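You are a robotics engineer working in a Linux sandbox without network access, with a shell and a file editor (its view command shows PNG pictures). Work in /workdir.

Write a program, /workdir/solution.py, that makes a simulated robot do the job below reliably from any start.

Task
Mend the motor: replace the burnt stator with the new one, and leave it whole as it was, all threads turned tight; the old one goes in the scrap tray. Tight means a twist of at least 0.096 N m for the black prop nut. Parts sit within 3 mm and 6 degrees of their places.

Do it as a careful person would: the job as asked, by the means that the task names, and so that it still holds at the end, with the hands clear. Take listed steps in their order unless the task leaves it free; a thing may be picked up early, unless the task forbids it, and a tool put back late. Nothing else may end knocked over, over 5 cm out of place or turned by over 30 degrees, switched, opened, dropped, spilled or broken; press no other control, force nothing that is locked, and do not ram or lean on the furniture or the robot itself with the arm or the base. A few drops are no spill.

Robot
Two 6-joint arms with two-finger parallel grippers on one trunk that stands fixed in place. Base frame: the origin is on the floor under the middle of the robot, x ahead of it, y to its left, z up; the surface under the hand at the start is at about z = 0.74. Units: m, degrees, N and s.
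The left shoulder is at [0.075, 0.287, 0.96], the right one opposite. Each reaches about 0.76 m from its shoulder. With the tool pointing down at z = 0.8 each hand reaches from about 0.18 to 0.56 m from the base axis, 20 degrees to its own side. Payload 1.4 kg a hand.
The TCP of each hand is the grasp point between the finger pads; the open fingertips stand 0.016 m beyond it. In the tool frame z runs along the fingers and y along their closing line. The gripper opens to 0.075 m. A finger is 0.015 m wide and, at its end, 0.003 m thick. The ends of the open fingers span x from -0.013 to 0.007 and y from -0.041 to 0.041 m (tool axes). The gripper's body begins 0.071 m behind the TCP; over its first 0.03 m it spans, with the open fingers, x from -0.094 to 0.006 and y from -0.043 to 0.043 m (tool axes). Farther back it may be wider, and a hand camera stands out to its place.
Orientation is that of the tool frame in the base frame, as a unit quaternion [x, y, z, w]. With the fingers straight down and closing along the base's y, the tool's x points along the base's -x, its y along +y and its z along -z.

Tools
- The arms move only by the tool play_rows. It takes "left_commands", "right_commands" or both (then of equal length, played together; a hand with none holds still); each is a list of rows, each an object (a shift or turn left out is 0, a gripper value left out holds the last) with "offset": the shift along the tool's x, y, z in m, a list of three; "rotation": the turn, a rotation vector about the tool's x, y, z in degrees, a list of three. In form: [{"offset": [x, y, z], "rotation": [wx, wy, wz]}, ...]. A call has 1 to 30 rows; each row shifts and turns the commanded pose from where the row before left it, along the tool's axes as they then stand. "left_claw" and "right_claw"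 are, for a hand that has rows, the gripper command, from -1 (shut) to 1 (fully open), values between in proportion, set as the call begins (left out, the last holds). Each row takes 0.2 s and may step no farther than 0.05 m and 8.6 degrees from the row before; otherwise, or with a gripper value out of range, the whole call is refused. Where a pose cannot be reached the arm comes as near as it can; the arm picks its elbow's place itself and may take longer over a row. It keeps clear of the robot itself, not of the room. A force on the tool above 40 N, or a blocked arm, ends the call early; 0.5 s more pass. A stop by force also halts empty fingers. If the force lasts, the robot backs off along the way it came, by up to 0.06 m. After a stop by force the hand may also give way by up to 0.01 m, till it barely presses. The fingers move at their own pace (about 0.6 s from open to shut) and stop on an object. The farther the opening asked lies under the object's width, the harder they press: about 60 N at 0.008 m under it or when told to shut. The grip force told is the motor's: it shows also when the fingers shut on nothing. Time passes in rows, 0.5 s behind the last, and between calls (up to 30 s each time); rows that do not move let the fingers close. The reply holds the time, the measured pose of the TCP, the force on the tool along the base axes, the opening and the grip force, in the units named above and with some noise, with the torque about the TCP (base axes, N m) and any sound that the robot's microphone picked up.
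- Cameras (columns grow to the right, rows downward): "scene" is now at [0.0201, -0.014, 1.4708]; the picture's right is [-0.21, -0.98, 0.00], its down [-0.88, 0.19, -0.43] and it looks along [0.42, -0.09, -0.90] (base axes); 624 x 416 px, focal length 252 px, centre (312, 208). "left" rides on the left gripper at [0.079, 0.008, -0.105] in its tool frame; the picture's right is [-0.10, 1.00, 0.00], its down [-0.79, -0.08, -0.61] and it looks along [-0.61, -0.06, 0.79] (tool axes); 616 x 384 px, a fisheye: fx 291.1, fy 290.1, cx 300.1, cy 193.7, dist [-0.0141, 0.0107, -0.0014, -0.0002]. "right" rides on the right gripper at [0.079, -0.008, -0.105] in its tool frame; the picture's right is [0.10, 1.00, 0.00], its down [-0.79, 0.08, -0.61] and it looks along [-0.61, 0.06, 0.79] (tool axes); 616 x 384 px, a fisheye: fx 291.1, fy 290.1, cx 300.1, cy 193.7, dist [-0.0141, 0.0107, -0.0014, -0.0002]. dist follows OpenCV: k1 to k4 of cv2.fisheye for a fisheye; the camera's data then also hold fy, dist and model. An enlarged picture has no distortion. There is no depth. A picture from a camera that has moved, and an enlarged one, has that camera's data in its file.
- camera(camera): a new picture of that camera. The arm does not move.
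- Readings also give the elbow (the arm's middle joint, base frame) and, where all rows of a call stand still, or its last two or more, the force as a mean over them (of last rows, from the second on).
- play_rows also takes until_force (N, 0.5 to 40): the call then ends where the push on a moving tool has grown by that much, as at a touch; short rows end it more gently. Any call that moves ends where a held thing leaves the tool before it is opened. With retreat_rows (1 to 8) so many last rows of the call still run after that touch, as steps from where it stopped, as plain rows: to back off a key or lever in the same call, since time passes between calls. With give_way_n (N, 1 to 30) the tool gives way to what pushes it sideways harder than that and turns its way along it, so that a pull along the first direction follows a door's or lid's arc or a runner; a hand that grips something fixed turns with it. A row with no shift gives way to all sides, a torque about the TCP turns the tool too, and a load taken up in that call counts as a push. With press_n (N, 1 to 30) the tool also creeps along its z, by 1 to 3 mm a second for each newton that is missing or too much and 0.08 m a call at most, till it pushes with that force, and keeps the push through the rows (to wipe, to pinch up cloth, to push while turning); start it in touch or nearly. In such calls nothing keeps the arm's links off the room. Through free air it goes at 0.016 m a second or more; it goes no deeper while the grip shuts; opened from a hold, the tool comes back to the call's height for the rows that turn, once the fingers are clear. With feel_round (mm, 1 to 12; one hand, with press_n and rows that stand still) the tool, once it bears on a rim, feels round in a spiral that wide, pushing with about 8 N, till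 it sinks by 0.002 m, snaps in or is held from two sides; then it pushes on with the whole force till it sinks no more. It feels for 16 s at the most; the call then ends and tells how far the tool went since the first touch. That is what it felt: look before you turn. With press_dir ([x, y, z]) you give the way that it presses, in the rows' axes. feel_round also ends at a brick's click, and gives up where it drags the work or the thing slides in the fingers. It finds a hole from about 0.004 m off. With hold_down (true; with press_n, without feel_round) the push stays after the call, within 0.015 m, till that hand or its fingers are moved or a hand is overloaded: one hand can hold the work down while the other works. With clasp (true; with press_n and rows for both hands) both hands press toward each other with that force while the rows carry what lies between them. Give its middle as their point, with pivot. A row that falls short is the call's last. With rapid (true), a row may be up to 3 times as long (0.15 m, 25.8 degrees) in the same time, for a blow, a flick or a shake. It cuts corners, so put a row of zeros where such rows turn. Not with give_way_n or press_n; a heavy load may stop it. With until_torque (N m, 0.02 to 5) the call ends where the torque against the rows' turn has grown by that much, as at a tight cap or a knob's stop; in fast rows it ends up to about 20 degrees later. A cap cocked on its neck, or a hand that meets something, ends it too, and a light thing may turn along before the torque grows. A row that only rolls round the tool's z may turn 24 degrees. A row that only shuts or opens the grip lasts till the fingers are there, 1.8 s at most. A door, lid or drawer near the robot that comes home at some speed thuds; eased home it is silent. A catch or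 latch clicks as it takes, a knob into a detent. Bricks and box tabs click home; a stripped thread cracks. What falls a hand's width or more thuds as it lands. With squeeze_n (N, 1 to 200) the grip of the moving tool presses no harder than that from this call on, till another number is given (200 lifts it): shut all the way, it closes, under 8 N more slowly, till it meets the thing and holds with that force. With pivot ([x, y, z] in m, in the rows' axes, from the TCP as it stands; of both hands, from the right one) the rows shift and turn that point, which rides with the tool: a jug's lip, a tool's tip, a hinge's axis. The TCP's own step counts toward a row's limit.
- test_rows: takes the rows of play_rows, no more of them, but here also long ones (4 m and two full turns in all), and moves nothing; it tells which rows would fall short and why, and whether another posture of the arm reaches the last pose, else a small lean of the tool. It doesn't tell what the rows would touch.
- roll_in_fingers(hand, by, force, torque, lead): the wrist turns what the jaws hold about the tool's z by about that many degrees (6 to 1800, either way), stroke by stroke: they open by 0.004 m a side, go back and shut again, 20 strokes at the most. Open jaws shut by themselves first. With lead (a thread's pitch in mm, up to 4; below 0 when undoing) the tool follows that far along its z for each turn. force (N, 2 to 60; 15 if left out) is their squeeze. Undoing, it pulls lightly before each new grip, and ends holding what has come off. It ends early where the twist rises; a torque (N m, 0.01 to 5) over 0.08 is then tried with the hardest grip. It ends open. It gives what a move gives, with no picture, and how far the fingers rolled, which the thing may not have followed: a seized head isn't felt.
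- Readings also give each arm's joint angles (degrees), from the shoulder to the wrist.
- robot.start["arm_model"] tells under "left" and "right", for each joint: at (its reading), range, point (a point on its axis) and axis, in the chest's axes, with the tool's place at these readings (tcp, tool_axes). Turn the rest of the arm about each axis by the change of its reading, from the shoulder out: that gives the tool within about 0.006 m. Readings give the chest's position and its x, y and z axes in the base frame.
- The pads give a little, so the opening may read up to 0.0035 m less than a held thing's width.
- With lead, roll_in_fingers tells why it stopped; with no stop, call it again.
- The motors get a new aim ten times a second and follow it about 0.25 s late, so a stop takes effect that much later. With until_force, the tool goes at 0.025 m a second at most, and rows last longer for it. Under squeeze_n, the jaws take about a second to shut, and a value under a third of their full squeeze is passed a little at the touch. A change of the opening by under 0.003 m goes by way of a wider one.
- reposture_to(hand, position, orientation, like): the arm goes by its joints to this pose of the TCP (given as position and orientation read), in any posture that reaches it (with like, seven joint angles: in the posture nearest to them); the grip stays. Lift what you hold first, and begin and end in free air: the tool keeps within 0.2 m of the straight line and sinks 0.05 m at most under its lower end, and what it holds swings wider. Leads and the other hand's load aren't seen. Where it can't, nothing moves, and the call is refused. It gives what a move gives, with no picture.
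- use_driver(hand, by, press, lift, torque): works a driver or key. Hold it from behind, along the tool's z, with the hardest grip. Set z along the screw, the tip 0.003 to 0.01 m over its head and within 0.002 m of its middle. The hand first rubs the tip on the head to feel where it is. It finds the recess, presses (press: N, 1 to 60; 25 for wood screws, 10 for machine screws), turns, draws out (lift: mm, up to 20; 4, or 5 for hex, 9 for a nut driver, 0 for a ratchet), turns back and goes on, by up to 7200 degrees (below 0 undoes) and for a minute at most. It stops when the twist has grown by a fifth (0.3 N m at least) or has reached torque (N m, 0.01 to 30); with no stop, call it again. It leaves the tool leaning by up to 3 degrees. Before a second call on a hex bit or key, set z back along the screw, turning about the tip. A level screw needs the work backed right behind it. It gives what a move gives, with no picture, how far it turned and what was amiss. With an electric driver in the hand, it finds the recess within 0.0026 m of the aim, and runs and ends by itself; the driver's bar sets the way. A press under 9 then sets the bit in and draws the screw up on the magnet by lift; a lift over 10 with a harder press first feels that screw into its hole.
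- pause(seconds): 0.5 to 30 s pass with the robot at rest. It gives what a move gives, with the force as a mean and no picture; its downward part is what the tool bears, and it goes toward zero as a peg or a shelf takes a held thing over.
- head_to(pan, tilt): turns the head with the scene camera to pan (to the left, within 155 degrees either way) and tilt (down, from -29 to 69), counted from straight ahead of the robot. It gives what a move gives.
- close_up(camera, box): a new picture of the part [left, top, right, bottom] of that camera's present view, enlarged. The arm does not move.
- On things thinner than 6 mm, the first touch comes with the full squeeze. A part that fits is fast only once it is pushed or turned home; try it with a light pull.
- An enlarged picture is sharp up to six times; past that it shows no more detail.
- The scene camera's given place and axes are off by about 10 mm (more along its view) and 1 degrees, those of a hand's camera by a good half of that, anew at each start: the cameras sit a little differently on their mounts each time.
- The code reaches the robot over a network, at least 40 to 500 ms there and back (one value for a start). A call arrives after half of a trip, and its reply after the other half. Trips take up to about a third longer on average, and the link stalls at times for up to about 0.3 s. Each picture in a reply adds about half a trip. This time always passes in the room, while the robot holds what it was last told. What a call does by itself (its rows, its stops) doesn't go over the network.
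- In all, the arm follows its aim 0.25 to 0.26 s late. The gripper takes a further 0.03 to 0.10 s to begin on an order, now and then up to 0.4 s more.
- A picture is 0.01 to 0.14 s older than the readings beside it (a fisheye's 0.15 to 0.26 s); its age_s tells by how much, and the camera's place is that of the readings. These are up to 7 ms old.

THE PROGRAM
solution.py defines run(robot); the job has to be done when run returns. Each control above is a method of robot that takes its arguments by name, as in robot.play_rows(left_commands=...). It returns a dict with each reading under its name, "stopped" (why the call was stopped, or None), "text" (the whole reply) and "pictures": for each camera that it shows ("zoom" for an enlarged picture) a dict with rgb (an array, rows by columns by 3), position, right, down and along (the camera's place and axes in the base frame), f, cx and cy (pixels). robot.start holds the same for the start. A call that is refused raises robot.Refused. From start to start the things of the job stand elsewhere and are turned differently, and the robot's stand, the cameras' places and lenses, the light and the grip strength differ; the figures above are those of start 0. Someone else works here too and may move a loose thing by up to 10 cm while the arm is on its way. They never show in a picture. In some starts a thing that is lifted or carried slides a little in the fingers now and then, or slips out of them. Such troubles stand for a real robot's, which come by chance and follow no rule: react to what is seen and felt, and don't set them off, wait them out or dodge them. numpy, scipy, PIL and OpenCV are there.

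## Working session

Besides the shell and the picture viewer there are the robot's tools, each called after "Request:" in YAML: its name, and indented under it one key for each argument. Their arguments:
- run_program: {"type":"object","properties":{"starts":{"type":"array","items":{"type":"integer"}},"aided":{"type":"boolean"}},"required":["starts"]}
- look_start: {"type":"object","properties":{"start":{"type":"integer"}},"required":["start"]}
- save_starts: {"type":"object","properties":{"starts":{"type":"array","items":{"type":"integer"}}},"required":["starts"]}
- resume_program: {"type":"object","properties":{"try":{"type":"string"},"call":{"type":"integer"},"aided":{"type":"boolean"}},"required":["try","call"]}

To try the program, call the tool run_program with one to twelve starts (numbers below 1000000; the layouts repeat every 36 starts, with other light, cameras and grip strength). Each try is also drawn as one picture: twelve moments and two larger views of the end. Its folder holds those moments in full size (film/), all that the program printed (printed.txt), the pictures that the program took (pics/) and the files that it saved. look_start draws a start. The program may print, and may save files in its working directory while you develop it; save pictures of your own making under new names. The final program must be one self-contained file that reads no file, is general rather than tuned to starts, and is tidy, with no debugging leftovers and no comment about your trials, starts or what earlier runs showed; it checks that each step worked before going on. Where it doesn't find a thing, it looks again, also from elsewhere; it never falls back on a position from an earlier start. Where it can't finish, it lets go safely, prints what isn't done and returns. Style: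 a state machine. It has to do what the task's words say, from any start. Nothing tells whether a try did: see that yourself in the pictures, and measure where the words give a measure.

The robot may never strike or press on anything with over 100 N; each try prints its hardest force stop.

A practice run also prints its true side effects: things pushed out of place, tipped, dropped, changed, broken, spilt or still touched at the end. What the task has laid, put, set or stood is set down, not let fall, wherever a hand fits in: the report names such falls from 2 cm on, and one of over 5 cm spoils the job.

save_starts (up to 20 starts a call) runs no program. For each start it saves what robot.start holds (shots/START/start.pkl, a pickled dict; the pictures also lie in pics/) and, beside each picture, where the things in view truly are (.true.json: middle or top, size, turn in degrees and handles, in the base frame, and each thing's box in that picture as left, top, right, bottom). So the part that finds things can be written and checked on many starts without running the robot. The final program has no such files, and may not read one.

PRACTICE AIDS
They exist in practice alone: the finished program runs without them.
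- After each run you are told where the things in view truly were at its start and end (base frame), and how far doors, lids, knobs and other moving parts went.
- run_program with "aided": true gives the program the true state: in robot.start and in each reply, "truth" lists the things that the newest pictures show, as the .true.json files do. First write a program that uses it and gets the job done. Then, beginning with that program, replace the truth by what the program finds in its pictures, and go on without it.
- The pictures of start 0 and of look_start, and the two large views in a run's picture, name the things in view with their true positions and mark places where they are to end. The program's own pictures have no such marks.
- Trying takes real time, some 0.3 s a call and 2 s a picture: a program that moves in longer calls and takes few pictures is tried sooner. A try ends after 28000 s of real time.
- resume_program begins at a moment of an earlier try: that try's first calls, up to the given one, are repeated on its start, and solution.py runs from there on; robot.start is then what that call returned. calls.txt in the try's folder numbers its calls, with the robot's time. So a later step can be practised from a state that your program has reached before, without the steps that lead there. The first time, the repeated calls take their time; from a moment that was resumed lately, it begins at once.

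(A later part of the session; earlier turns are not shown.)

```bash
cd /workdir/dev; cat src/a_geom.py src/devlog.py src/b_model.py
```

```text
import itertools
from collections import namedtuple

import cv2
import numpy as np
from scipy.spatial.transform import Rotation

# ---------------------------------------------------------------- geometry

UP = np.array([0.0, 0.0, 1.0])
DOWN = np.diag([-1.0, 1.0, -1.0])


def rot(axis, degrees):
    c, s = np.cos(np.radians(degrees)), np.sin(np.radians(degrees))
    return np.array({"x": [[1, 0, 0], [0, c, -s], [0, s, c]],
                     "y": [[c, 0, s], [0, 1, 0], [-s, 0, c]],
                     "z": [[c, -s, 0], [s, c, 0], [0, 0, 1]]}[axis])


def turn(vector):
    return Rotation.from_rotvec(vector).as_matrix()


def turn_vector(matrix):
    return Rotation.from_matrix(matrix).as_rotvec()


def pose(position=(0, 0, 0), axes=np.eye(3)):
    out = np.eye(4)
    out[:3, :3], out[:3, 3] = axes, position
    return out


def inverse(frame):
    return np.linalg.inv(frame)


def carried(frame, points):
    return np.asarray(points) @ frame[:3, :3].T + frame[:3, 3]


def nudged(frame, step):
    """The frame shifted by step[:3] and turned by step[3:], in its own axes."""
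    return frame @ pose(step[:3], turn(step[3:]))


def raised(frame, height):
    return pose(frame[:3, 3] + height * UP, frame[:3, :3])


def turned(frame, degrees, axis="z"):
    return frame @ pose(axes=rot(axis, degrees))


def distance(first, second):
    """How far apart two frames are, seen from above."""
    return np.linalg.norm(first[:2, 3] - second[:2, 3])


def angle(first, second):
    return np.degrees(np.linalg.norm(turn_vector(first[:3, :3].T @ second[:3, :3])))


def tilt(frame):
    return np.degrees(np.arccos(np.clip(frame[2, 2], -1, 1)))


def unit(vectors):
    return vectors / (np.linalg.norm(vectors, axis=-1, keepdims=True) + 1e-12)


def wrapped(degrees, period=360.0):
    return (degrees + period / 2) % period - period / 2


def heading(frame):
    return np.degrees(np.arctan2(frame[1, 0], frame[0, 0]))


def levelled(frame):
    return pose(frame[:3, 3], rot("z", heading(frame)))


def tool_axes(yaw, lean=0.0):
    """Fingers down, the camera looking toward yaw, the tips swung that way by lean."""
    return rot("z", yaw) @ rot("y", -lean) @ DOWN


def revolved(*profile, count=48):
    """Points of a convex round body; the profile holds (radius, height) in mm."""
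    angles = np.linspace(0, 2 * np.pi, count, endpoint=False)
    return np.vstack([np.c_[r * np.cos(angles), r * np.sin(angles), np.full(count, z)]
                      for r, z in profile]) / 1000


def box(xs, ys, zs):
    """Corners of a box whose bounds are given in mm."""
    return np.array(list(itertools.product(xs, ys, zs))) / 1000


def lattice(size, is_round, spacing=0.008):
    """Points that fill a box or a cylinder which stands on the origin."""
    ticks = [np.linspace(-side / 2, side / 2, int(side / spacing) + 2) for side in size]
    points = np.array(list(itertools.product(*ticks))) + size[2] / 2 * UP
    if is_round:
        points[:, :2] /= np.maximum(np.linalg.norm(points[:, :2], axis=1, keepdims=True) / (size[0] / 2), 1)
    return points


# ---------------------------------------------------------------- what the robot and the things look like

TABLE = 0.74
TRUNK_FRONT = 0.145
OPENING, PLAY = 0.075, 0.016
PAD = pose((0, 0, 0.01))

# The outline of one finger in tool axes, y counted from its pad: up the pad's edge, down the back.
FINGER = np.array([(-38.8, 0, -32), (-16.9, 0, 1.9), (-4.5, 0, 15.5), (5.6, 0, 15.4),
                   (6.7, 2.5, 16), (6.7, 7.5, -12.2), (7, 18.9, -40)]) / 1000
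FINGER_ROOT = box((-60, 7), (0, 32), (-71,))
PALM = box((-94, 12), (-75, 75), (-68, -100))
WRIST = box((-94, 60), (-60, 60), (-100, -290))

# The room that the hand takes up: each finger from its tip to its root, the gripper's body, the camera.
FINGER_ROOM = [box((-17, 7), (0, 6), (2, 16)), box((-39, 7), (0, 16), (-32, 2)), box((-60, 7), (0, 32), (-71, -32))]
BODY_ROOM = [box((-94, 8), (-45, 45), (-71, -200)), box((0, 94), (-24, 24), (-92, -125))]

# A convex piece of a thing. Its outline shows in the named colour; a solid one hides those after it.
Piece = namedtuple("Piece", "colour body solid", defaults=[True])


def both_fingers(points, opening):
    return [(points + (0, opening / 2, 0)) * (1, sign, 1) for sign in (1, -1)]


def rim(radius, height, colour="any"):
    return Piece(colour, revolved((radius, height)), False)


def around(count, body):
    return [body @ rot("z", 360 * k / count) for k in range(count)]


def placed(frame, pieces):
    return [piece._replace(body=carried(frame, piece.body)) for piece in pieces]


def unmarked(pieces):
    """The same pieces, there only to hide what lies behind them."""
    return [piece._replace(colour=None) for piece in pieces]


def rounded(corner, half_length, half_width):
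    return np.vstack([corner + spot for spot in box((-half_length, half_length), (-half_width, half_width), (0,))])


BLADE = np.array([point for r, half, high, low in (
    (11, 6.3, 8, 3), (25, 9.1, 8.5, 3), (40, 11.5, 8.5, 3.1), (55, 12.6, 8.1, 3.3), (70, 12, 7.6, 3.8),
    (85, 10.2, 7.1, 4.1), (100, 8, 6.5, 4.7), (115, 2.5, 6.1, 5.1)) for point in ((r, half, high), (r, -half, low))]) / 1000
SPINNER = [Piece("red", revolved((9, 0), (9, 9), (6.9, 15), (1.6, 20)))]
NUT = [Piece("dark", revolved((11.6, 3), (11.6, 12)))]
COLLAR = [rim(3.3, 9), Piece("orange", revolved((9, 0), (9.5, 0.5), (9.5, 8.5), (9, 9)))]
PROPELLER = [rim(3.3, 10), Piece("any", revolved((10.6, 10))),
             *(Piece("any", blade) for blade in around(2, BLADE)), Piece("any", revolved((11, 0.2), (11, 9.5)))]
BELL = [rim(3.3, 22), rim(7.15, 22), Piece(None, revolved((7.4, 14), (7.4, 22))),
        *(Piece("any", spoke) for spoke in around(6, box((6, 20.5), (-1.87, 1.87), (15, 17.8)))),
        rim(18.15, 13.9), Piece("any", revolved((21, 0.3), (21, 13.5)), False),
        Piece(None, revolved((21, 8.3), (21, 13.5))), Piece("red", revolved((21, 5), (21, 8))),
        Piece(None, revolved((21, 0), (21, 5)))]
WINDINGS = np.vstack(around(12, box((15.9,), (-3, 3), (12.5, 14.7))))
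TEETH = np.vstack(around(12, box((17.5,), (-3.3, 3.3), (0.9, 12.5))))
NEW_STATOR = [rim(7.35, 14.7), Piece("any", revolved((10, 14.5))), Piece("orange", WINDINGS), Piece("any", TEETH)]
BURNT_STATOR = [rim(7.35, 14.7), Piece("any", revolved((10, 14.5))), Piece("dark", np.vstack([WINDINGS, TEETH]))]
TRAY = [Piece("yellow", rounded(revolved((5, 0), (8, 21), (7.5, 24), count=16), 40, 40))]
BASE = [Piece(None, revolved((20, 39), (20, 46))), Piece(None, revolved((15, 16), (15, 40))),
        Piece("blue", rounded(revolved((2, 14), (1.85, 14.8), (1.4, 15.4), (0.8, 15.85), (0, 16), count=8), 63, 48))]
POST_TOP, SHAFT_TOP = 0.0675, 0.116
TRAY_FLOOR = 0.004
THREAD_PITCH, THREAD_LENGTH = 0.001, 0.006
STROKE = 120


def bare_shaft(start):
    """What stands of the shaft and of the stator's post above a height."""
    shaft = Piece("any", revolved((3, np.clip(1000 * start, 67.5, 114)), (3, 114), (1.8, 116)))
    post = Piece("any", revolved((7, min(1000 * start, 64.5)), (7, 64.5), (5.7, 67.5)))
    return [piece for piece, top in ((shaft, SHAFT_TOP), (post, POST_TOP)) if start < top]


class Thing:
    """A thing of the job. Lengths are given in mm; its frame lies in the middle of its underside.

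    period: the turn after which it looks the same, 0 if it is round. seat: its height on the stand.
    width and foot: how wide it is where the fingers take it, and how far up that begins.
    gates: its heights at which its bore meets the end of the shaft or of the post.
    """

    def __init__(self, name, pieces, colour, size, period=0, seat=0, width=0, foot=0, gates=(116,)):
        self.name, self.pieces, self.colour, self.period = name, pieces, colour, period
        self.size, self.gates = np.array(size) / 1000, np.array(gates) / 1000
        self.seat, self.width, self.foot = seat / 1000, (width or size[1]) / 1000, foot / 1000
        self.is_round = period < 90
        self.points = lattice(self.size, self.is_round)
        self.frame = None
        self.home = 0.0

    def middle(self, frame):
        return carried(frame, self.size[2] / 2 * UP)

    def holds(self, lean):
        """Poses in the thing's frame at which the tool, leaning so far, can grip it."""
        height = self.foot + 0.0015 - (carried(inverse(PAD), FINGER) @ tool_axes(0, lean)[2]).min()
        step = self.period if self.period in (30, 180) else 15
        return [pose(height * UP, tool_axes(yaw, lean)) @ inverse(PAD) for yaw in range(0, 360, step)]

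    def turns(self, frame, step=7.5):
        """The frame, turned through all the looks that the thing has."""
        return [turned(frame, wrapped(yaw, self.period or 360)) for yaw in np.arange(0, self.period or 1, step)]cat: src/devlog.py: No such file or directory
```

```bash
cd /workdir/dev; cat src/c_vision.py
```

```text
# ---------------------------------------------------------------- pictures

# How far a guessed pose may be off, along its x, y and z in m and about them in radians,
# and by how many pixels shade and blur may swell the outline.
FREE = (0.015, 0.015, 0.012, 0.04, 0.04, 0.1, 0.01)
STANDING = (0.004, 0.004, 0.0004, 0.01, 0.01, 0.08, 1.5)
SLID = (0.003, 0.003, 0.003, 0.15, 0.15, 0.15, 0.7)
ON_SHAFT = (0.0004, 0.0004, 0.005, 0.005, 0.005, 0.1, 1.0)
MOUNTED = (0.01, 0.01, 0.01, 0.007, 0.007, 0.007, 0.01)


def ramp(values, low, high):
    return np.clip((values - low) / (high - low), 0, 1)


def sample(image, pixels):
    """Values of an image at pixel positions of any shape."""
    flat = np.asarray(pixels, np.float32).reshape(-1, 2)
    padded = np.resize(flat, (len(flat) // 1024 + 1, 1024, 2))
    values = cv2.remap(image, padded, None, cv2.INTER_LINEAR, borderMode=cv2.BORDER_REPLICATE)
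    return values.reshape(-1, *image.shape[2:])[:len(flat)].reshape(*pixels.shape[:-1], *image.shape[2:])


def camera_pose(picture):
    return pose(picture["position"], turn(turn_vector(np.c_[picture["right"], picture["down"], picture["along"]])))


def mat_colour(rgb):
    r, g, b = np.moveaxis(rgb + 4, 2, 0)
    mat = (r * b < 0.79 * g * g) & (r * b > 0.45 * g * g) & (r < g) & (b < 1.1 * g) & (g > 45) & (g < 250)
    return np.median(rgb[mat if mat.mean() > 0.01 else g > 0] + 1, axis=0)


class View:
    """An undistorted picture, with its colours taken relative to the green mat's."""

    def __init__(self, picture, green=None):
        self.rgb = cv2.GaussianBlur(np.asarray(picture["rgb"], np.float32), (0, 0), 0.7)
        self.size = np.array(self.rgb.shape[1::-1])
        self.f = picture["f"]
        self.centre = np.array([picture["cx"], picture["cy"]]) - 0.5
        self.camera = camera_pose(picture)
        self.green = mat_colour(self.rgb[::4, ::4]) if green is None else green
        self.colours = self.rgb / self.green
        self.maps = {}
        self.hidden = self.cover([])
        self.picture = picture  #DEV

    def map(self, name):
        """An image that is high where the picture has the named colour."""
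        if name not in self.maps:
            r, g, b = np.moveaxis(self.colours, 2, 0)
            light = (r + g + b) / 3
            self.maps[name] = {
                "mat": lambda: ramp(np.hypot(r + b - 2 * g, 0.8 * (r - b)) / (light + 0.05), 0.30, 0.12),
                "grey": lambda: (1 - self.map("mat")) / 2,
                "pale": lambda: r > 0.95 * b,
                "black": lambda: 0.75 - light,
                "blue": lambda: 2 * np.maximum(b - np.maximum(g, 0.9 * r), 0),
                "red": lambda: np.maximum(r - 1.4 * g - 2 * np.maximum(g - b, 0), 0),
                "orange": lambda: np.maximum(np.minimum(r - 1.5 * g, 2.5 * (g - b)), 0),
                "yellow": lambda: np.maximum(g - 1.3 * b - np.maximum(r - 1.9 * g, 0), 0),
                "dark": lambda: -np.minimum(light, 1.2),
                "any": lambda: self.colours * 0.6,
            }[name]().astype(np.float32)
        return self.maps[name]

    def slopes(self, name, scale):
        """How a colour's map changes to the right and downward, over about scale pixels."""
        if (name, scale) not in self.maps:
            smooth = cv2.GaussianBlur(self.map(name), (0, 0), 0.8 * scale)
            self.maps[name, scale] = [2.5 * scale * np.gradient(smooth, axis=axis) for axis in (1, 0)]
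        return self.maps[name, scale]

    def pixels(self, points):
        """Where points given in the camera's axes show."""
        return points[..., :2] / np.maximum(points[..., 2:], 1e-3) * self.f + self.centre

    def rays(self, pixels):
        flat = (np.asarray(pixels, float) - self.centre) / self.f
        return np.concatenate([flat, np.ones_like(flat[..., :1])], axis=-1)

    def shows(self, pixels, margin=2):
        return np.all((pixels >= margin) & (pixels <= self.size - 1 - margin), axis=-1)

    def cover(self, bodies, grow=0, mask=None):
        """Mask of what convex bodies, given in the camera's axes, cover."""
        mask = np.zeros(self.rgb.shape[:2], np.uint8) if mask is None else mask
        for body in bodies:
            hull = cv2.convexHull(np.clip(self.pixels(body), -9999, 9999).round().astype(np.int32))
            cv2.fillConvexPoly(mask, hull, 1)
            if grow:
                cv2.polylines(mask, [hull], True, 1, 2 * grow)
        return mask

    def hide(self, frame, bodies, grow=4):
        """Leave out of account what lies behind bodies given in a frame."""
        self.cover([carried(inverse(self.camera) @ frame, body) for body in bodies], grow, self.hidden)


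def outline(view, frame, body, spacing=4.0):
    """Points of a convex body that lie on its outline, with their pixels and outward normals."""
    seen = carried(frame, body)
    pixels = view.pixels(seen)
    first = cv2.convexHull(pixels.astype(np.float32), returnPoints=False)[:, 0]
    second = np.roll(first, -1)
    sides = pixels[second] - pixels[first]
    ends = np.r_[0, np.cumsum(np.linalg.norm(sides, axis=1))]
    marks = np.linspace(0, ends[-1], int(np.clip(ends[-1] / spacing, 24, 240)), endpoint=False)
    side = np.searchsorted(ends, marks, side="right") - 1
    share = (marks - ends[side]) / np.diff(ends)[side]
    a, b = first[side], second[side]
    share = share * seen[a, 2] / (share * seen[a, 2] + (1 - share) * seen[b, 2])
    points = body[a] + share[:, None] * (body[b] - body[a])
    return points, view.pixels(carried(frame, points)), unit(sides[side, ::-1] * [1, -1])


def contours(view, frame, pieces):
    """What shows of each piece's outline: its colour, points, pixels and normals."""
    hidden = view.hidden.copy()
    for colour, body, solid in pieces:
        if colour:
            points, pixels, normals = outline(view, frame, body)
            keep = sample(hidden, pixels) == 0
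            yield colour, points[keep], pixels[keep], normals[keep]
        if solid:
            view.cover([carried(frame, body)], 2, hidden)


def nearest_edges(view, colour, pixels, normals, reach):
    """How far out along each normal the named colour ends, and how clearly it does."""
    steps = np.arange(-reach - 1, reach + 1.01, 0.5)
    line = pixels[:, None] + steps[None, :, None] * normals[:, None]
    across = (normals[:, ::-1] * [1, -1])[:, None]
    values = sum(sample(view.map(colour), line + k * across) for k in (-1, 0, 1)) / 3
    fall = values[:, :-4] - values[:, 4:]
    if fall.ndim == 3:
        fall = np.linalg.norm(fall, axis=2)
    steps = steps[2:-2]
    peaks = (fall[:, 1:-1] >= fall[:, :-2]) & (fall[:, 1:-1] > fall[:, 2:])
    merit = peaks * np.sqrt(np.maximum(fall[:, 1:-1], 0)) * np.exp(-0.5 * (steps[1:-1] / reach) ** 2)
    best, rows = merit.argmax(axis=1) + 1, np.arange(len(pixels))
    before, at, after = fall[rows, best - 1], fall[rows, best], fall[rows, best + 1]
    shift = np.clip(0.25 * (after - before) / np.maximum(2 * at - before - after, 1e-6), -0.25, 0.25)
    return steps[best] + shift, at * (merit.max(axis=1) > 0)


def fit(view, frame, drawing, slack, reaches, shift=(0, 0)):
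    """Move a frame, given in the camera's axes, till its contours lie on the picture's edges.

    drawing(frame) yields the contours; slack is how far the frame may be off, and shift is a first
    move in pixels. Returns the frame and the share of the contours' points that met an edge.
    """
    spread = np.diag(np.square(slack))
    ray = view.rays(view.pixels(frame[:3, 3]) + shift)
    across = np.c_[np.eye(2), -ray[:2]]
    rows = np.c_[across @ frame[:3, :3], np.zeros((2, 4))]
    total = -spread @ rows.T @ np.linalg.solve(rows @ spread @ rows.T, across @ frame[:3, 3])
    frame, prior = nudged(frame, total[:6]), np.linalg.inv(spread)
    for reach in reaches:
        found = []
        for colour, points, pixels, normals in drawing(frame):
            keep = view.shows(pixels)
            if keep.any():
                points, pixels, normals = points[keep], pixels[keep], normals[keep]
                gaps, strength = nearest_edges(view, colour, pixels, normals, reach)
                found.append((points, pixels + gaps[:, None] * normals, normals, ramp(strength, 0.03, 0.13)))
        if not found:
            return frame, 0.0
        points, edges, normals, trust = (np.concatenate(column) for column in zip(*found))
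        for scale in np.maximum(np.array([1.0, 0.5, 0.3, 0.2]) * reach, 0.6):
            seen = carried(frame, points)
            gaps = ((edges - view.pixels(seen)) * normals).sum(axis=1) - total[6]
            slope = np.c_[normals, -(normals * seen[:, :2]).sum(axis=1) / seen[:, 2]]
            slope = slope * view.f / seen[:, 2:] @ frame[:3, :3]
            rows = np.c_[slope, np.cross(points, slope), np.ones(len(points))]
            weighted = rows.T * (trust / (1 + (gaps / scale) ** 2) ** 2) / 4
            step = np.linalg.solve(weighted @ rows + prior, weighted @ gaps - prior @ total)
            frame, total = nudged(frame, step[:6]), total + step
    met = (np.abs(gaps) < 1.5) & (trust > 0.3)
    view.last = (view.pixels(carried(frame, points)), edges, met)  #DEV
    return frame, met.sum() / max(len(met), 24)


def best_shifts(view, drawn, reach, count=3):
    """The shifts in pixels, within reach, that best lay drawn contours on edges, each with its merit."""
    step = max(1, round(reach / 18))
    grid = np.arange(-reach, reach + 1, step, dtype=np.float32)
    shifts = np.stack(np.meshgrid(grid, grid), axis=-1).reshape(-1, 1, 2)
    merit = np.zeros(len(shifts), np.float32)
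    for colour, _, pixels, normals in drawn:
        if len(pixels):
            spots, normals = shifts + pixels[::2].astype(np.float32), normals[::2].astype(np.float32)
            dx, dy = (np.atleast_3d(sample(image, spots)) for image in view.slopes(colour, step))
            fall = -dx * normals[:, :1] - dy * normals[:, 1:]
            fall = np.linalg.norm(fall, axis=2) if colour == "any" else fall[..., 0]
            askew = np.linalg.norm(dx * normals[:, 1:] - dy * normals[:, :1], axis=2)
            merit += (np.tanh(np.maximum(fall - 1.5 * askew, 0) / 0.1) * view.shows(spots)).sum(axis=1)
    peaks = np.flatnonzero(merit == cv2.dilate(merit.reshape(len(grid), -1), np.ones((5, 5))).ravel())
    return [(merit[k], shifts[k, 0]) for k in peaks[np.argsort(-merit[peaks])[:count]]]


def locate(view, pieces, guesses, reach, slack):
    """The pose, within reach of one of the guesses, at which pieces best fit a view, and how well."""
    def drawing(frame):
        return contours(view, frame, pieces)

    starts = []
    for guess in guesses:
        frame = inverse(view.camera) @ guess
        pixels = max(reach * view.f / max(frame[2, 3], 0.05), 2)
        starts += [(merit, shift, frame) for merit, shift in best_shifts(view, drawing(frame), pixels)]
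    starts.sort(key=lambda start: -start[0])
    frame, share = max((fit(view, frame, drawing, slack, (10, 5, 3, 2), shift) for _, shift, frame in starts[:3]),
                       key=lambda result: result[1])
    fit(view, frame, drawing, [1e-6] * 6 + [slack[6]], (2,))  #DEV
    return view.camera @ frame, share


def coloured(view, thing, frame):
    """The share of a thing's picture that has its colour."""
    inside = view.cover([carried(inverse(view.camera) @ frame, piece.body) for piece in thing.pieces]) > view.hidden
    return (view.map(thing.colour)[inside] > 0.15).sum() / max(inside.sum(), 1)


CELL = 0.0025
FIELD = np.stack(np.meshgrid(np.arange(0.1, 0.85, CELL), np.arange(-0.55, 0.55, CELL), [TABLE], indexing="ij"), -1)[:, :, 0]


def cell_of(points):
    """The column and the row of the table's cell under each point."""
    return ((points[..., :2] - FIELD[0, 0, :2]) / CELL)[..., ::-1]


def from_above(view, image, height=0.0):
    """An image of a view laid out over the table's cells; 0 where the view doesn't show them."""
    pixels = view.pixels(carried(inverse(view.camera), FIELD + height * UP))
    return sample(np.float32(image) * (view.hidden == 0), pixels) * view.shows(pixels)


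def footprint(thing, yaw, margin=0.0):
    """A filter over the cells that a thing covers, with a margin round it."""
    half = thing.size[:2] / 2 + margin
    ticks = np.arange(-int(np.hypot(*half) / CELL), int(np.hypot(*half) / CELL) + 1) * CELL
    spots = np.abs(np.stack(np.meshgrid(ticks, ticks, indexing="ij"), -1) @ rot("z", yaw)[:2, :2]) / half
    return np.float32((np.linalg.norm(spots, axis=2) if thing.is_round else spots.max(axis=2)) <= 1)


def disc(radius):
    return cv2.getStructuringElement(cv2.MORPH_ELLIPSE, (2 * round(radius / CELL) + 1,) * 2)


def likely_places(view, thing, count=3):
    """Poses at which a patch of a thing's colour and shape lies on the mat, the likeliest first."""
    height = min(thing.size[2], 0.012)
    patch = from_above(view, ramp(view.map(thing.colour), 0.05, 0.25), height)
    other = from_above(view, 1 - view.map("mat"), height)
    mat = 0.5 + from_above(view, view.map("mat") - 0.5, height)
    yaws = [0] if thing.is_round else np.arange(0, thing.period, 5)
    scores = []
    for yaw in yaws:
        inside, near, far = (footprint(thing, yaw, margin) for margin in (0, 0.007, 0.02))
        ring = (cv2.filter2D(mat, -1, far) - cv2.filter2D(mat, -1, near)) / (far.sum() - near.sum())
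        tinted, filled = (np.abs(cv2.filter2D(image, -1, inside)) / inside.sum() for image in (patch, other))
        scores.append(np.sqrt(tinted * filled) * ramp(ring, 0.15, 0.9))
    score, best = np.max(scores, axis=0), np.argmax(scores, axis=0)
    for _ in range(count):
        cell = np.unravel_index(score.argmax(), score.shape)
        if score[cell] < 0.2:
            return
        log("likely", thing.name, FIELD[cell][:2], yaws[best[cell]], round(float(score[cell]), 2))  #DEV
        yield pose(FIELD[cell], rot("z", yaws[best[cell]]))
        score[np.linalg.norm(FIELD - FIELD[cell], axis=2) < max(thing.size[0] / 2, 0.03)] = 0


def recognise(view, thing, guesses, reach, slack, least=0.55):
    """The pose of a thing near one of the guesses, or None if its shape or its colour isn't there."""
    frame, share = locate(view, thing.pieces, guesses, reach, slack)
    log("recognise", thing.name, "q%.2f c%.2f" % (share, coloured(view, thing, frame)), (frame[:3, 3] * 1000).round(1), "d", ((frame - guesses[0])[:3, 3] * 1000).round(1), "yaw %.1f tilt %.1f" % (heading(frame), tilt(frame))); show(view, thing.name)  #DEV
    return frame if share > least and coloured(view, thing, frame) > 0.08 else None


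def find(view, thing, least=0.55):
    """The pose of a thing that may lie anywhere on the mat, or None."""
    eye = view.camera[:3, 3]
    for guess in likely_places(view, thing):
        frame = recognise(view, thing, thing.turns(guess) if thing.is_round else [guess], 0.012, FREE, least)
        if frame is not None:
            ray = frame[:3, 3] - eye
            return pose(eye + ray * (TABLE - eye[2]) / ray[2], rot("z", heading(frame)))
    return None
```

```bash
cd /workdir/dev; cat src/d_arm.py src/e_bench.py
```

```text
# ---------------------------------------------------------------- the arms

class Trouble(Exception):
    """A step did not work."""


JOINT_RANGE = np.array([(-148, 173), (-88, 118), (2, 175), (-88, 88), (2, 178), (-118, 118)])
REST_PLACES = {"left": (0.20, 0.24, 1.02), "right": (0.22, -0.40, 1.02)}
TRAVEL_HEIGHT = TABLE + 0.155


def between(start, end, step):
    """Tool poses from start to end, a row apart, that keep the pads on a straight line."""
    first, last = (np.r_[(tool @ PAD)[:3, 3], Rotation.from_matrix(tool[:3, :3] @ DOWN).as_euler("ZYX")]
                   for tool in (start, end))
    way = last - first
    count = int(max(np.linalg.norm(way[:3]) / step, np.degrees(np.abs(way[3:]).sum()) / 8.2)) + 1
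    return [pose(at[:3], Rotation.from_euler("ZYX", at[3:]).as_matrix() @ DOWN) @ inverse(PAD)
            for at in np.linspace(first, last, count + 1)[1:]]


class Arm:
    """One arm with its gripper and camera.

    read and aim are the tool's pose as the motors tell it and as it is commanded; tool is its true
    pose, as far as the camera has shown it. hold is the tool's pose in the frame of the held thing.
    """

    def __init__(self, robot, readings, side):
        self.robot, self.readings, self.side = robot, readings, side
        self.sign = 1 if side == "right" else -1
        self.shoulder = pose((0.06, -0.3 * self.sign, 0.96))
        self.lens = robot.start["pictures"][side]
        self.mount = inverse(camera_pose(self.lens)) @ self.read
        self.shift, self.twist = np.zeros(3), np.eye(3)
        self.aim = self.read
        self.held = self.hold = self.green = None
        self.calibrated = self.resting = False

    def reading(self, name):
        return self.readings[f"{self.side}_{name}"]

    @property
    def read(self):
        return pose(self.reading("position"), Rotation.from_quat(self.reading("orientation")).as_matrix())

    @property
    def tool(self):
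        return pose(self.read[:3, 3] + self.shift, self.twist @ self.read[:3, :3])

    @property
    def camera(self):
        return self.tool @ inverse(self.mount)

    @property
    def load(self):
        """The frame of the held thing."""
        return self.tool @ inverse(self.hold)

    @property
    def tips(self):
        """The height of the fingertips."""
        return carried(self.tool, np.vstack(both_fingers(FINGER, self.width)))[:, 2].min()

    @property
    def width(self):
        return self.reading("gripper_width")

    @property
    def push(self):
        return self.reading("mean force")[2]

    def as_read(self, tool):
        return pose(tool[:3, 3] - self.shift, self.twist.T @ tool[:3, :3])

    def learn(self, tool):
        """Take note of where the tool truly is now."""
        self.shift, self.twist = tool[:3, 3] - self.read[:3, 3], tool[:3, :3] @ self.read[:3, :3].T

    # ---- reach

    def posture(self, aim):
        """The wrist's roll at a pose, the degrees left to the nearest joint limit, and the length to spare."""
        wrist = carried(aim, (-0.044, 0, -0.1663)) - self.shoulder[:3, 3]
        swing = np.degrees(np.arctan2(wrist[1], wrist[0]))
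        local = rot("z", -swing) @ aim[:3, :3] @ DOWN
        pitch = np.arctan2(local[0, 2], local[2, 2])
        sway, roll = -np.arcsin(local[1, 2]), np.arctan2(local[1, 0], local[1, 1])
        out, up = np.hypot(*wrist[:2]) + 0.074 * np.sin(pitch) - 0.02, wrist[2] + 0.074 * np.cos(pitch)
        upper, fore, span = 0.264, 0.25224, np.hypot(out, up)
        bend = np.arccos(np.clip((span ** 2 - upper ** 2 - fore ** 2) / (2 * upper * fore), -1, 1))
        lift = np.arctan2(out, up) - np.arctan2(fore * np.sin(bend), upper + fore * np.cos(bend))
        lift, elbow, pitch, sway, roll = np.degrees([lift, bend + 0.2402, pitch, sway, roll])
        angles = np.array([self.sign * swing, lift, elbow, pitch - lift - elbow + 180, 90 - self.sign * sway, roll])
        return roll, np.minimum(angles - JOINT_RANGE[:, 0], JOINT_RANGE[:, 1] - angles).min(), upper + fore - span

    def strain(self, tool):
        """How awkward a pose is for the arm: 0 at ease, about 1 near its limits, infinite beyond them."""
        roll, margin, spare = self.posture(self.as_read(tool))
        if margin < 3 or spare < 0.004 or abs(roll) > 108:
            return np.inf
        return max(1 - margin / 15, 0) ** 2 + max(1 - spare / 0.035, 0) ** 2 + 0.3 * (roll / 100) ** 2

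    def within_reach(self, aim):
        """The aim, drawn toward the shoulder where that brings it within reach."""
        inward = unit((self.shoulder - aim)[:3, 3] * (1, 1, 0))
        for way in np.arange(0, 0.06, 0.002):
            nearer = pose(way * inward) @ aim
            _, margin, spare = self.posture(nearer)
            if margin > 1 and spare > 0.002:
                return nearer
        return aim

    # ---- moves

    def play(self, rows, opening=None, **options):
        """Play rows and check how they went; True if the stop on torque that was asked for ended them."""
        options[f"{self.side}_commands"] = rows
        if opening is not None:
            options[f"{self.side}_claw"] = float(np.clip(2 * opening / OPENING - 1, -1, 1))
        reply = self.robot.play_rows(**options)
        self.readings.update({f"{self.side}_mean force": reply[f"{self.side}_contact_force"], **reply})
        self.resting = False
        log_call(self, "play", options, reply)  #DEV
        stopped = reply["stopped"] or ("the pose is out of reach" if "out of reach" in reply["text"] else "")
        if stopped:
            self.aim = self.read
        if self.held and self.width < 0.4 * self.held.width:
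            lost, self.held = self.held, None
            raise Trouble(f"the {lost.name} is no longer in the fingers")
        if stopped and not ("until_torque" in options and "torque" in stopped):
            raise Trouble(f"the {self.side} arm stopped: {stopped}")
        return bool(stopped)

    def drive(self, aims=(), step=0.03, rest=3, **options):
        """Move the commanded pose through aims and rest for some rows."""
        rows = []
        for aim in aims:
            for waypoint in between(self.aim, aim, step):
                change = inverse(self.aim) @ waypoint
                offset, spin = change[:3, 3].round(4), np.degrees(turn_vector(change[:3, :3])).round(1)
                self.aim = nudged(self.aim, np.r_[offset, np.radians(spin)])
                rows.append({"offset": offset.tolist(), "rotation": spin.tolist()})
        rows += [{"offset": [0, 0, 0]}] * rest
        return any(self.play(rows[first:first + 30], **options) for first in range(0, len(rows), 30))

    def rise(self, height, **options):
        self.drive([self.within_reach(raised(self.aim, height))], **options)

    def way_up(self, aim):
        """Aims that lead from a pose up to the height at which the hand clears the work."""
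        climb = max(TRAVEL_HEIGHT - self.shift[2] - (aim @ PAD)[2, 3], 0)
        top = raised(aim, climb)
        if climb > 0.04:
            top[0, 3] = max(top[0, 3], TRUNK_FRONT + 0.09)
        return [self.within_reach(stage) for stage in (aim, raised(aim, min(climb, 0.04)), top)]

    def travel(self, tool, **options):
        self.drive(self.way_up(self.aim)[1:] + self.way_up(self.as_read(tool))[::-1], **options)

    def withdraw(self):
        """Bring the hand back beside the trunk, clear of the work and of the head's view."""
        if not self.resting:
            self.drive(self.way_up(self.aim)[1:] + [pose(REST_PLACES[self.side], tool_axes(-20))])
            self.resting = True

    def settle(self, tool, tolerance=0.001):
        """Bring the tool to a pose near by, adding to the command what the joints' friction holds back."""
        aim = self.as_read(tool)
        if distance(aim, self.read) < 0.003 and abs((aim - self.read)[2, 3]) < 0.007:
            aim = pose((self.aim - self.read)[:3, 3]) @ aim
        for _ in range(7):
            if np.linalg.norm((tool - self.tool)[:3, 3] * (1, 1, 0.6)) < tolerance and angle(tool, self.tool) < 2:
                return
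            self.drive([aim], step=0.008, rest=2)
            if np.linalg.norm((self.aim - self.read)[:3, 3]) > 0.009:
                self.drive([self.read])
                raise Trouble(f"something is in the way of the {self.side} hand")
            aim = pose(0.6 * (tool - self.tool)[:3, 3]) @ aim

    def probe(self, way, force, step=0.0015, lead=0.0, over=None):
        """Creep up by way, or down if it is negative; True if that force held the hand back and it eased off.

        The first lead of the way is gone in one move. With over, the tool is kept above that pose.
        """
        sign, start = np.sign(way), self.read[2, 3]
        free, lag = self.push, (self.read - self.aim)[2, 3]
        stride = max(lead, step)
        while sign * (self.read[2, 3] - start) < abs(way):
            height = self.read[2, 3]
            aside = np.zeros(2) if over is None else 0.4 * (over - self.tool)[:2, 3]
            self.drive([pose((*aside, sign * stride)) @ self.aim], step=0.004, rest=2)
            overshoot = (self.read - self.aim)[2, 3] - lag
            stuck = sign * (self.read[2, 3] - height) < stride - 0.3 * step
            if sign * (free - self.push) > (force if stuck else 2 * force) or abs(overshoot) > 0.015:
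                self.drive([raised(self.aim, overshoot)], rest=2)
                return True
            stride = step
        return False

    def shut_on(self, thing, squeeze=200):
        self.drive(rest=2, opening=0, squeeze_n=squeeze)
        if abs(self.width - thing.width) > 0.0018:
            width = self.width
            self.open_round(thing)
            raise Trouble(f"the fingers shut to {width * 1000:.1f} mm, which is not the {thing.name}'s width")

    def open_round(self, thing):
        self.held = None
        self.drive(rest=1, opening=thing.width + PLAY)

    def take(self, thing):
        """Note that the shut fingers now carry the thing."""
        self.held, self.hold, thing.frame = thing, inverse(thing.frame) @ self.tool, None

    # ---- the hand's camera

    def look(self, point, radius, with_load=False):
        """An enlarged view of what lies within radius of a point, with the hand and its load hidden."""
        ray = carried(inverse(self.camera), point)
        half = int(np.clip(self.lens["f"] * np.arctan2(radius, np.linalg.norm(ray)), 90, 190))
        middle = unit(ray[:2]) * np.arctan2(np.hypot(*ray[:2]), ray[2]) * self.lens["f"]
        size = np.array(self.lens["rgb"].shape[1::-1])
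        middle = np.clip(middle + (self.lens["cx"], self.lens["cy"]), half, size - half).round()
        part = [int(edge) for edge in np.r_[middle - half, middle + half]]
        view = View(self.robot.close_up(camera=self.side, box=part)["pictures"]["zoom"], self.green)
        view.camera = self.camera
        halves = (np.vstack([FINGER[1:6], FINGER[5] * (1, 0, 1)]), np.vstack([FINGER[[0, 1, 5, 6]], FINGER_ROOT]))
        view.hide(self.tool, [PALM, *(body for half in halves for body in both_fingers(half, self.width))])
        if self.held and not with_load:
            view.hide(self.load, [piece.body for piece in self.held.pieces], 6)
        return view

    def find_fingers(self):
        """Learn how the camera sits on the hand from how the open fingers show in it; True if they did."""
        view = self.look(carried(self.tool, (0, 0, -0.003)), 0.062)

        def drawing(frame):
            for sign, corners in zip((1, -1), both_fingers(FINGER, self.width)):
                sides = np.tile(np.diff(corners, axis=0), (12, 1))
                points = np.tile(corners[:-1], (12, 1)) + np.repeat(np.linspace(0.1, 0.9, 12), 6)[:, None] * sides
                pixels = view.pixels(carried(frame, points))
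                along = unit(view.pixels(carried(frame, points + 0.01 * sign * sides)) - pixels)
                yield "dark", points, pixels, along[:, ::-1] * (1, -1)

        guesses = [pose((0, 0, depth)) @ self.mount for depth in np.linspace(-0.016, 0.016, 7)]
        frame, share = max((fit(view, guess, drawing, MOUNTED, (10, 5, 3, 2), shift)
                            for guess in guesses for _, shift in best_shifts(view, drawing(guess), 40, 1)),
                           key=lambda result: result[1])
        log("fingers", self.side, round(share, 2), (frame - self.mount)[:3, 3] * 1000); fit(view, frame, drawing, [1e-6] * 7, (2,)); show(view, "fingers")  #DEV
        if share > 0.8:
            self.mount = frame
        return share > 0.8


# ---------------------------------------------------------------- the bench, and plans for moving things on it

# To move a thing: the arm takes it with the tool at hold in the thing's frame, and brings it to goal.
Move = namedtuple("Move", "cost arm thing hold goal")
# A thing may be put at frame, turned by any of the spins.
Place = namedtuple("Place", "cost frame spins")
NO_MOVE = Move(np.inf, None, None, None, None)
LEANS = (-40, -30, -20, -10, 0, 5, 10, 15, 20, 25, 30, 35, 40, 43, 46, 49)
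REGRIP_COST = 1.5


def nearness(gaps, least, ample):
    """The cost of gaps: none where they are ample, 1 where they are least, and rising steeply under that."""
    return np.sum(np.maximum((ample - gaps) / (ample - least), 0) ** 2 + 10 * np.maximum(1 - gaps / least, 0) ** 2)


def gaps_to(boxes, points):
    """How far each box, whose sides lie along the axes, is from the nearest of some points."""
    low, high = np.min(boxes, axis=1, keepdims=True), np.max(boxes, axis=1, keepdims=True)
    return np.linalg.norm(np.clip(points, low, high) - points, axis=2).min(axis=1, initial=1.0)


class Bench:
    """What is known of the table and the things on it. A thing that is held or lost has no frame."""

    def __init__(self):
        self.stand = Thing("motor stand", BASE, "blue", (130, 100, 16), period=180)
        self.tray = Thing("scrap tray", TRAY, "yellow", (96, 96, 24), period=90)
        self.tray.points = self.tray.points[np.abs(self.tray.points[:, :2]).max(axis=1) > 0.044]
        stator = dict(size=(35, 35, 15), period=30, seat=46, width=33.8, foot=0.5, gates=(116, 67.5))
        self.burnt = Thing("burnt stator", BURNT_STATOR, "black", **stator)
        self.new = Thing("new stator", NEW_STATOR, "orange", **stator)
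        self.bell = Thing("bell", BELL, "grey", (42, 42, 22), period=60, seat=54, width=40.7, foot=1.5, gates=(102,))
        self.propeller = Thing("propeller", PROPELLER, "grey", (230, 25, 10), period=180, seat=76, width=20.7)
        self.collar = Thing("collar", COLLAR, "orange", (19, 19, 9), seat=86, width=17.5)
        self.nut = Thing("prop nut", NUT, "black", (24, 24, 12), seat=95, width=22.7, foot=1)
        self.spinner = Thing("spinner", SPINNER, "red", (18, 18, 20), seat=108, width=16.8)
        outer = [self.bell, self.propeller, self.collar, self.nut, self.spinner]
        self.stack, self.mended = [self.burnt, *outer], [self.new, *outer]
        self.things = [self.stand, self.tray, self.burnt, *self.mended]
        self.mat = np.zeros(FIELD.shape[:2], np.uint8)
        self.walls = np.zeros((0, 3))

    @property
    def loose(self):
        return [thing for thing in self.things[1:] if thing not in self.stack]

    @property
    def missing(self):
        return [thing for thing in self.things if thing.frame is None]

    def unstack(self):
        """Note that the top part has come off the shaft, and how it was turned on the old motor."""
        thing = self.stack[-1]
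        if self.burnt in self.stack:
            thing.home = heading(inverse(self.stand.frame) @ thing.frame)
            self.new.home = self.burnt.home
        self.stack.pop()

    def seat(self, thing):
        return raised(turned(self.stand.frame, thing.home), thing.seat)

    def seats(self, thing):
        """A part's seat as it was and, at a cost, the turns of it that look the same."""
        return [Place(0, self.seat(thing), [0]),
                Place(0 if thing is self.new else 1, self.seat(thing), range(0, 360, thing.period or 30))]

    def tray_places(self):
        return [Place(20 * np.linalg.norm(spot), self.tray.frame @ pose(spot + TRAY_FLOOR * UP), range(0, 360, 15))
                for spot in box((-8, 0, 8), (-8, 0, 8), (0,))]

    def on_shaft(self, frame):
        return distance(frame, self.stand.frame) < 0.01

    def in_tray(self, frame):
        return np.abs((inverse(self.tray.frame) @ frame)[:2, 3]).max() < 0.03

    def pieces_above(self, thing):
        """The pieces of the motor above one of its things, from the top down, in that thing's frame."""
        start = self.stack[-1].frame[2, 3] + self.stack[-1].size[2] - TABLE if self.stack else self.burnt.seat
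        pieces = placed(self.stand.frame, bare_shaft(start))
        for part in itertools.takewhile(lambda part: part is not thing, reversed(self.stack)):
            pieces += placed(part.frame, unmarked(part.pieces) if part is self.propeller else part.pieces)
        return placed(inverse(thing.frame), pieces)

    # ---- the table

    def chart(self, view):
        """Note where a view from the head shows the mat, and what stands up behind it."""
        for thing in self.things:
            if thing.frame is not None:
                view.hide(thing.frame, [thing.points])
        green = np.uint8(from_above(view, view.map("mat")) > 0.9)
        _, labels, sizes, _ = cv2.connectedComponentsWithStats(cv2.morphologyEx(green, cv2.MORPH_OPEN, disc(0.008)))
        green = np.uint8(labels == 1 + sizes[1:, cv2.CC_STAT_AREA].argmax())
        self.mat = green
        pale = np.uint8(from_above(view, view.map("pale")) > 0.5) & (1 - green)
        pale = cv2.morphologyEx(pale, cv2.MORPH_OPEN, disc(0.02))
        nearer = FIELD[..., :2] - 0.012 * unit(FIELD[..., :2] - view.camera[:2, 3])
        foot = FIELD[::3, ::3][(pale & sample(green, cell_of(nearer)))[::3, ::3] > 0]
        self.walls = np.vstack([foot + height * UP for height in np.arange(0.01, 0.3, 0.04)])
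        dump("chart", (view.picture, self.mat, foot))  #DEV

    def places(self, thing, arms, taken=()):
        """Frames on the bare mat at which to lay a thing within the arms' reach, each with a cost."""
        free = self.mat.copy()
        for other, frame in [(other, other.frame) for other in self.things if other is not thing] + list(taken):
            if frame is not None:
                cv2.fillConvexPoly(free, cv2.convexHull(np.int32(cell_of(carried(frame, other.points)).round())), 0)
        room = cv2.distanceTransform(free, cv2.DIST_L2, 5) * CELL
        cost = 2 * np.linalg.norm(FIELD - self.stand.frame[:3, 3], axis=2) + ramp(FIELD[..., 0], 0.29, 0.2)
        for arm in arms:
            cost += (np.maximum(np.linalg.norm((FIELD - arm.shoulder[:3, 3])[..., :2], axis=2) - 0.42, 0) / 0.12) ** 2
        found = []
        for yaw in [0] if thing.is_round else range(0, 180, 10):
            margin = cv2.erode(room, np.uint8(footprint(thing, yaw)))
            ample = 0.035 if thing.is_round else 0.02
            costs = np.where(margin > 0.006, cost + 2 * ramp(margin, ample, 0) ** 2, np.inf)
            for _ in range(8 if thing.is_round else 2):
                cell = np.unravel_index(costs.argmin(), costs.shape)
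                found.append(Place(costs[cell], pose(FIELD[cell], rot("z", yaw)), range(0, 360, 15 if thing.is_round else 180)))
                costs[np.linalg.norm(FIELD - FIELD[cell], axis=2) < 0.03] = np.inf
        return found

    # ---- plans

    def efforts(self, arm, thing, place):
        """A function that tells how hard it is for an arm to have a thing at a place, from the tool's pose."""
        points = np.vstack([self.walls] + [carried(other.frame, other.points) for other in self.things
                                           if other is not thing and other.frame is not None])
        away = np.linalg.norm(points[:, :2] - place[:2, 3], axis=1)
        points = points[(away < 0.2) & (away >= (0.025 if self.on_shaft(place) else 0))]
        lift = TABLE + SHAFT_TOP + 0.012 - place[2, 3] if self.on_shaft(place) else 0.025
        fingers = [room for one in FINGER_ROOM for room in both_fingers(one, thing.width + PLAY)]
        sight_line = np.linspace(inverse(arm.mount)[:3, 3], PAD[:3, 3], 8)[1:-1, None]
        known = {}

        def crowding(tool):
            near, corners = carried(inverse(tool), points), carried(tool, np.vstack(BODY_ROOM))
            near = near[np.all(np.abs(near[:, :2]) < (0.125, 0.08), axis=1)]
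            return (nearness(gaps_to(fingers, near), 0.003, 0.012) / 2
                    + nearness(gaps_to(BODY_ROOM, near), 0.012, 0.03)
                    + nearness(corners[:, 2].min() - TABLE, 0.006, 0.02)
                    + nearness(corners[:, 0].min() - arm.shift[0] - TRUNK_FRONT, 0.012, 0.03)
                    + 0.5 * (gaps_to(sight_line, near).min() < 0.014))

        def effort(tool):
            key = (tool * 1000).round().astype(int).tobytes()
            if key not in known:
                strain = max(arm.strain(tool), arm.strain(raised(tool, lift)))
                known[key] = strain if strain == np.inf else strain + crowding(tool)
            return known[key]

        return effort

    def easiest(self, arm, thing, frame, places):
        """The easiest move by which an arm brings a thing from a frame to one of the places."""
        if arm.held is thing:
            holds = [(0, arm.hold)]
        else:
            effort = self.efforts(arm, thing, frame)
            steepest = 25 if any(self.on_shaft(place.frame) for place in places) else 90
            holds = sorted((((lean / 30) ** 2 + effort(frame @ hold), hold) for lean in LEANS if abs(lean) <= steepest
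                            for hold in thing.holds(lean)), key=lambda entry: entry[0])
        best = NO_MOVE
        for place in sorted(places, key=lambda place: place.cost):
            effort = self.efforts(arm, thing, place.frame)
            for (hold_cost, hold), spin in itertools.product(holds, place.spins):
                if place.cost + hold_cost + 0.05 >= best.cost:
                    break
                goal = turned(place.frame, spin)
                cost = place.cost + hold_cost + effort(goal @ hold)
                if cost < best.cost:
                    best = Move(cost, arm, thing, hold, goal)
        return best

    def plan_aside(self, arm, thing):
        """How to lay a part of the motor aside, leaving room for the propeller if that is still to come."""
        taken = []
        if self.propeller in self.stack and thing is not self.propeller:
            taken = [(self.propeller, self.plan_aside(arm, self.propeller).goal)]
        return self.easiest(arm, thing, thing.frame, self.places(thing, [arm], taken))

    def plan(self, thing, places, takers, givers):
        """The first move that gets a thing to one of the places, at once or by way of a place on the mat."""
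        moves = [self.easiest(arm, thing, thing.frame, places) for arm in takers if arm in givers]
        for taker, giver in itertools.product(takers, givers):
            if min(move.cost for move in moves) > REGRIP_COST + 0.5:
                first = self.easiest(taker, thing, thing.frame, self.places(thing, {taker, giver}))
                if first.arm:
                    second = self.easiest(giver, thing, first.goal, places)
                    moves.append(first._replace(cost=first.cost + REGRIP_COST + second.cost))
        return min(moves, key=lambda move: move.cost)

    def plan_strokes(self, arm):
        """The tool's pose on the nut in the middle of a stroke of the wrist."""
        nut = self.nut
        effort = self.efforts(arm, nut, nut.frame)
        sweep = [turned(nut.frame, yaw) for yaw in np.linspace(-STROKE / 2, STROKE / 2, 4)]
        return min((Move((lean / 20) ** 2 + max(effort(frame @ hold) for frame in sweep), arm, nut, hold, nut.frame)
                    for lean in range(-10, 30, 5) for hold in nut.holds(lean)), key=lambda move: move.cost)
```

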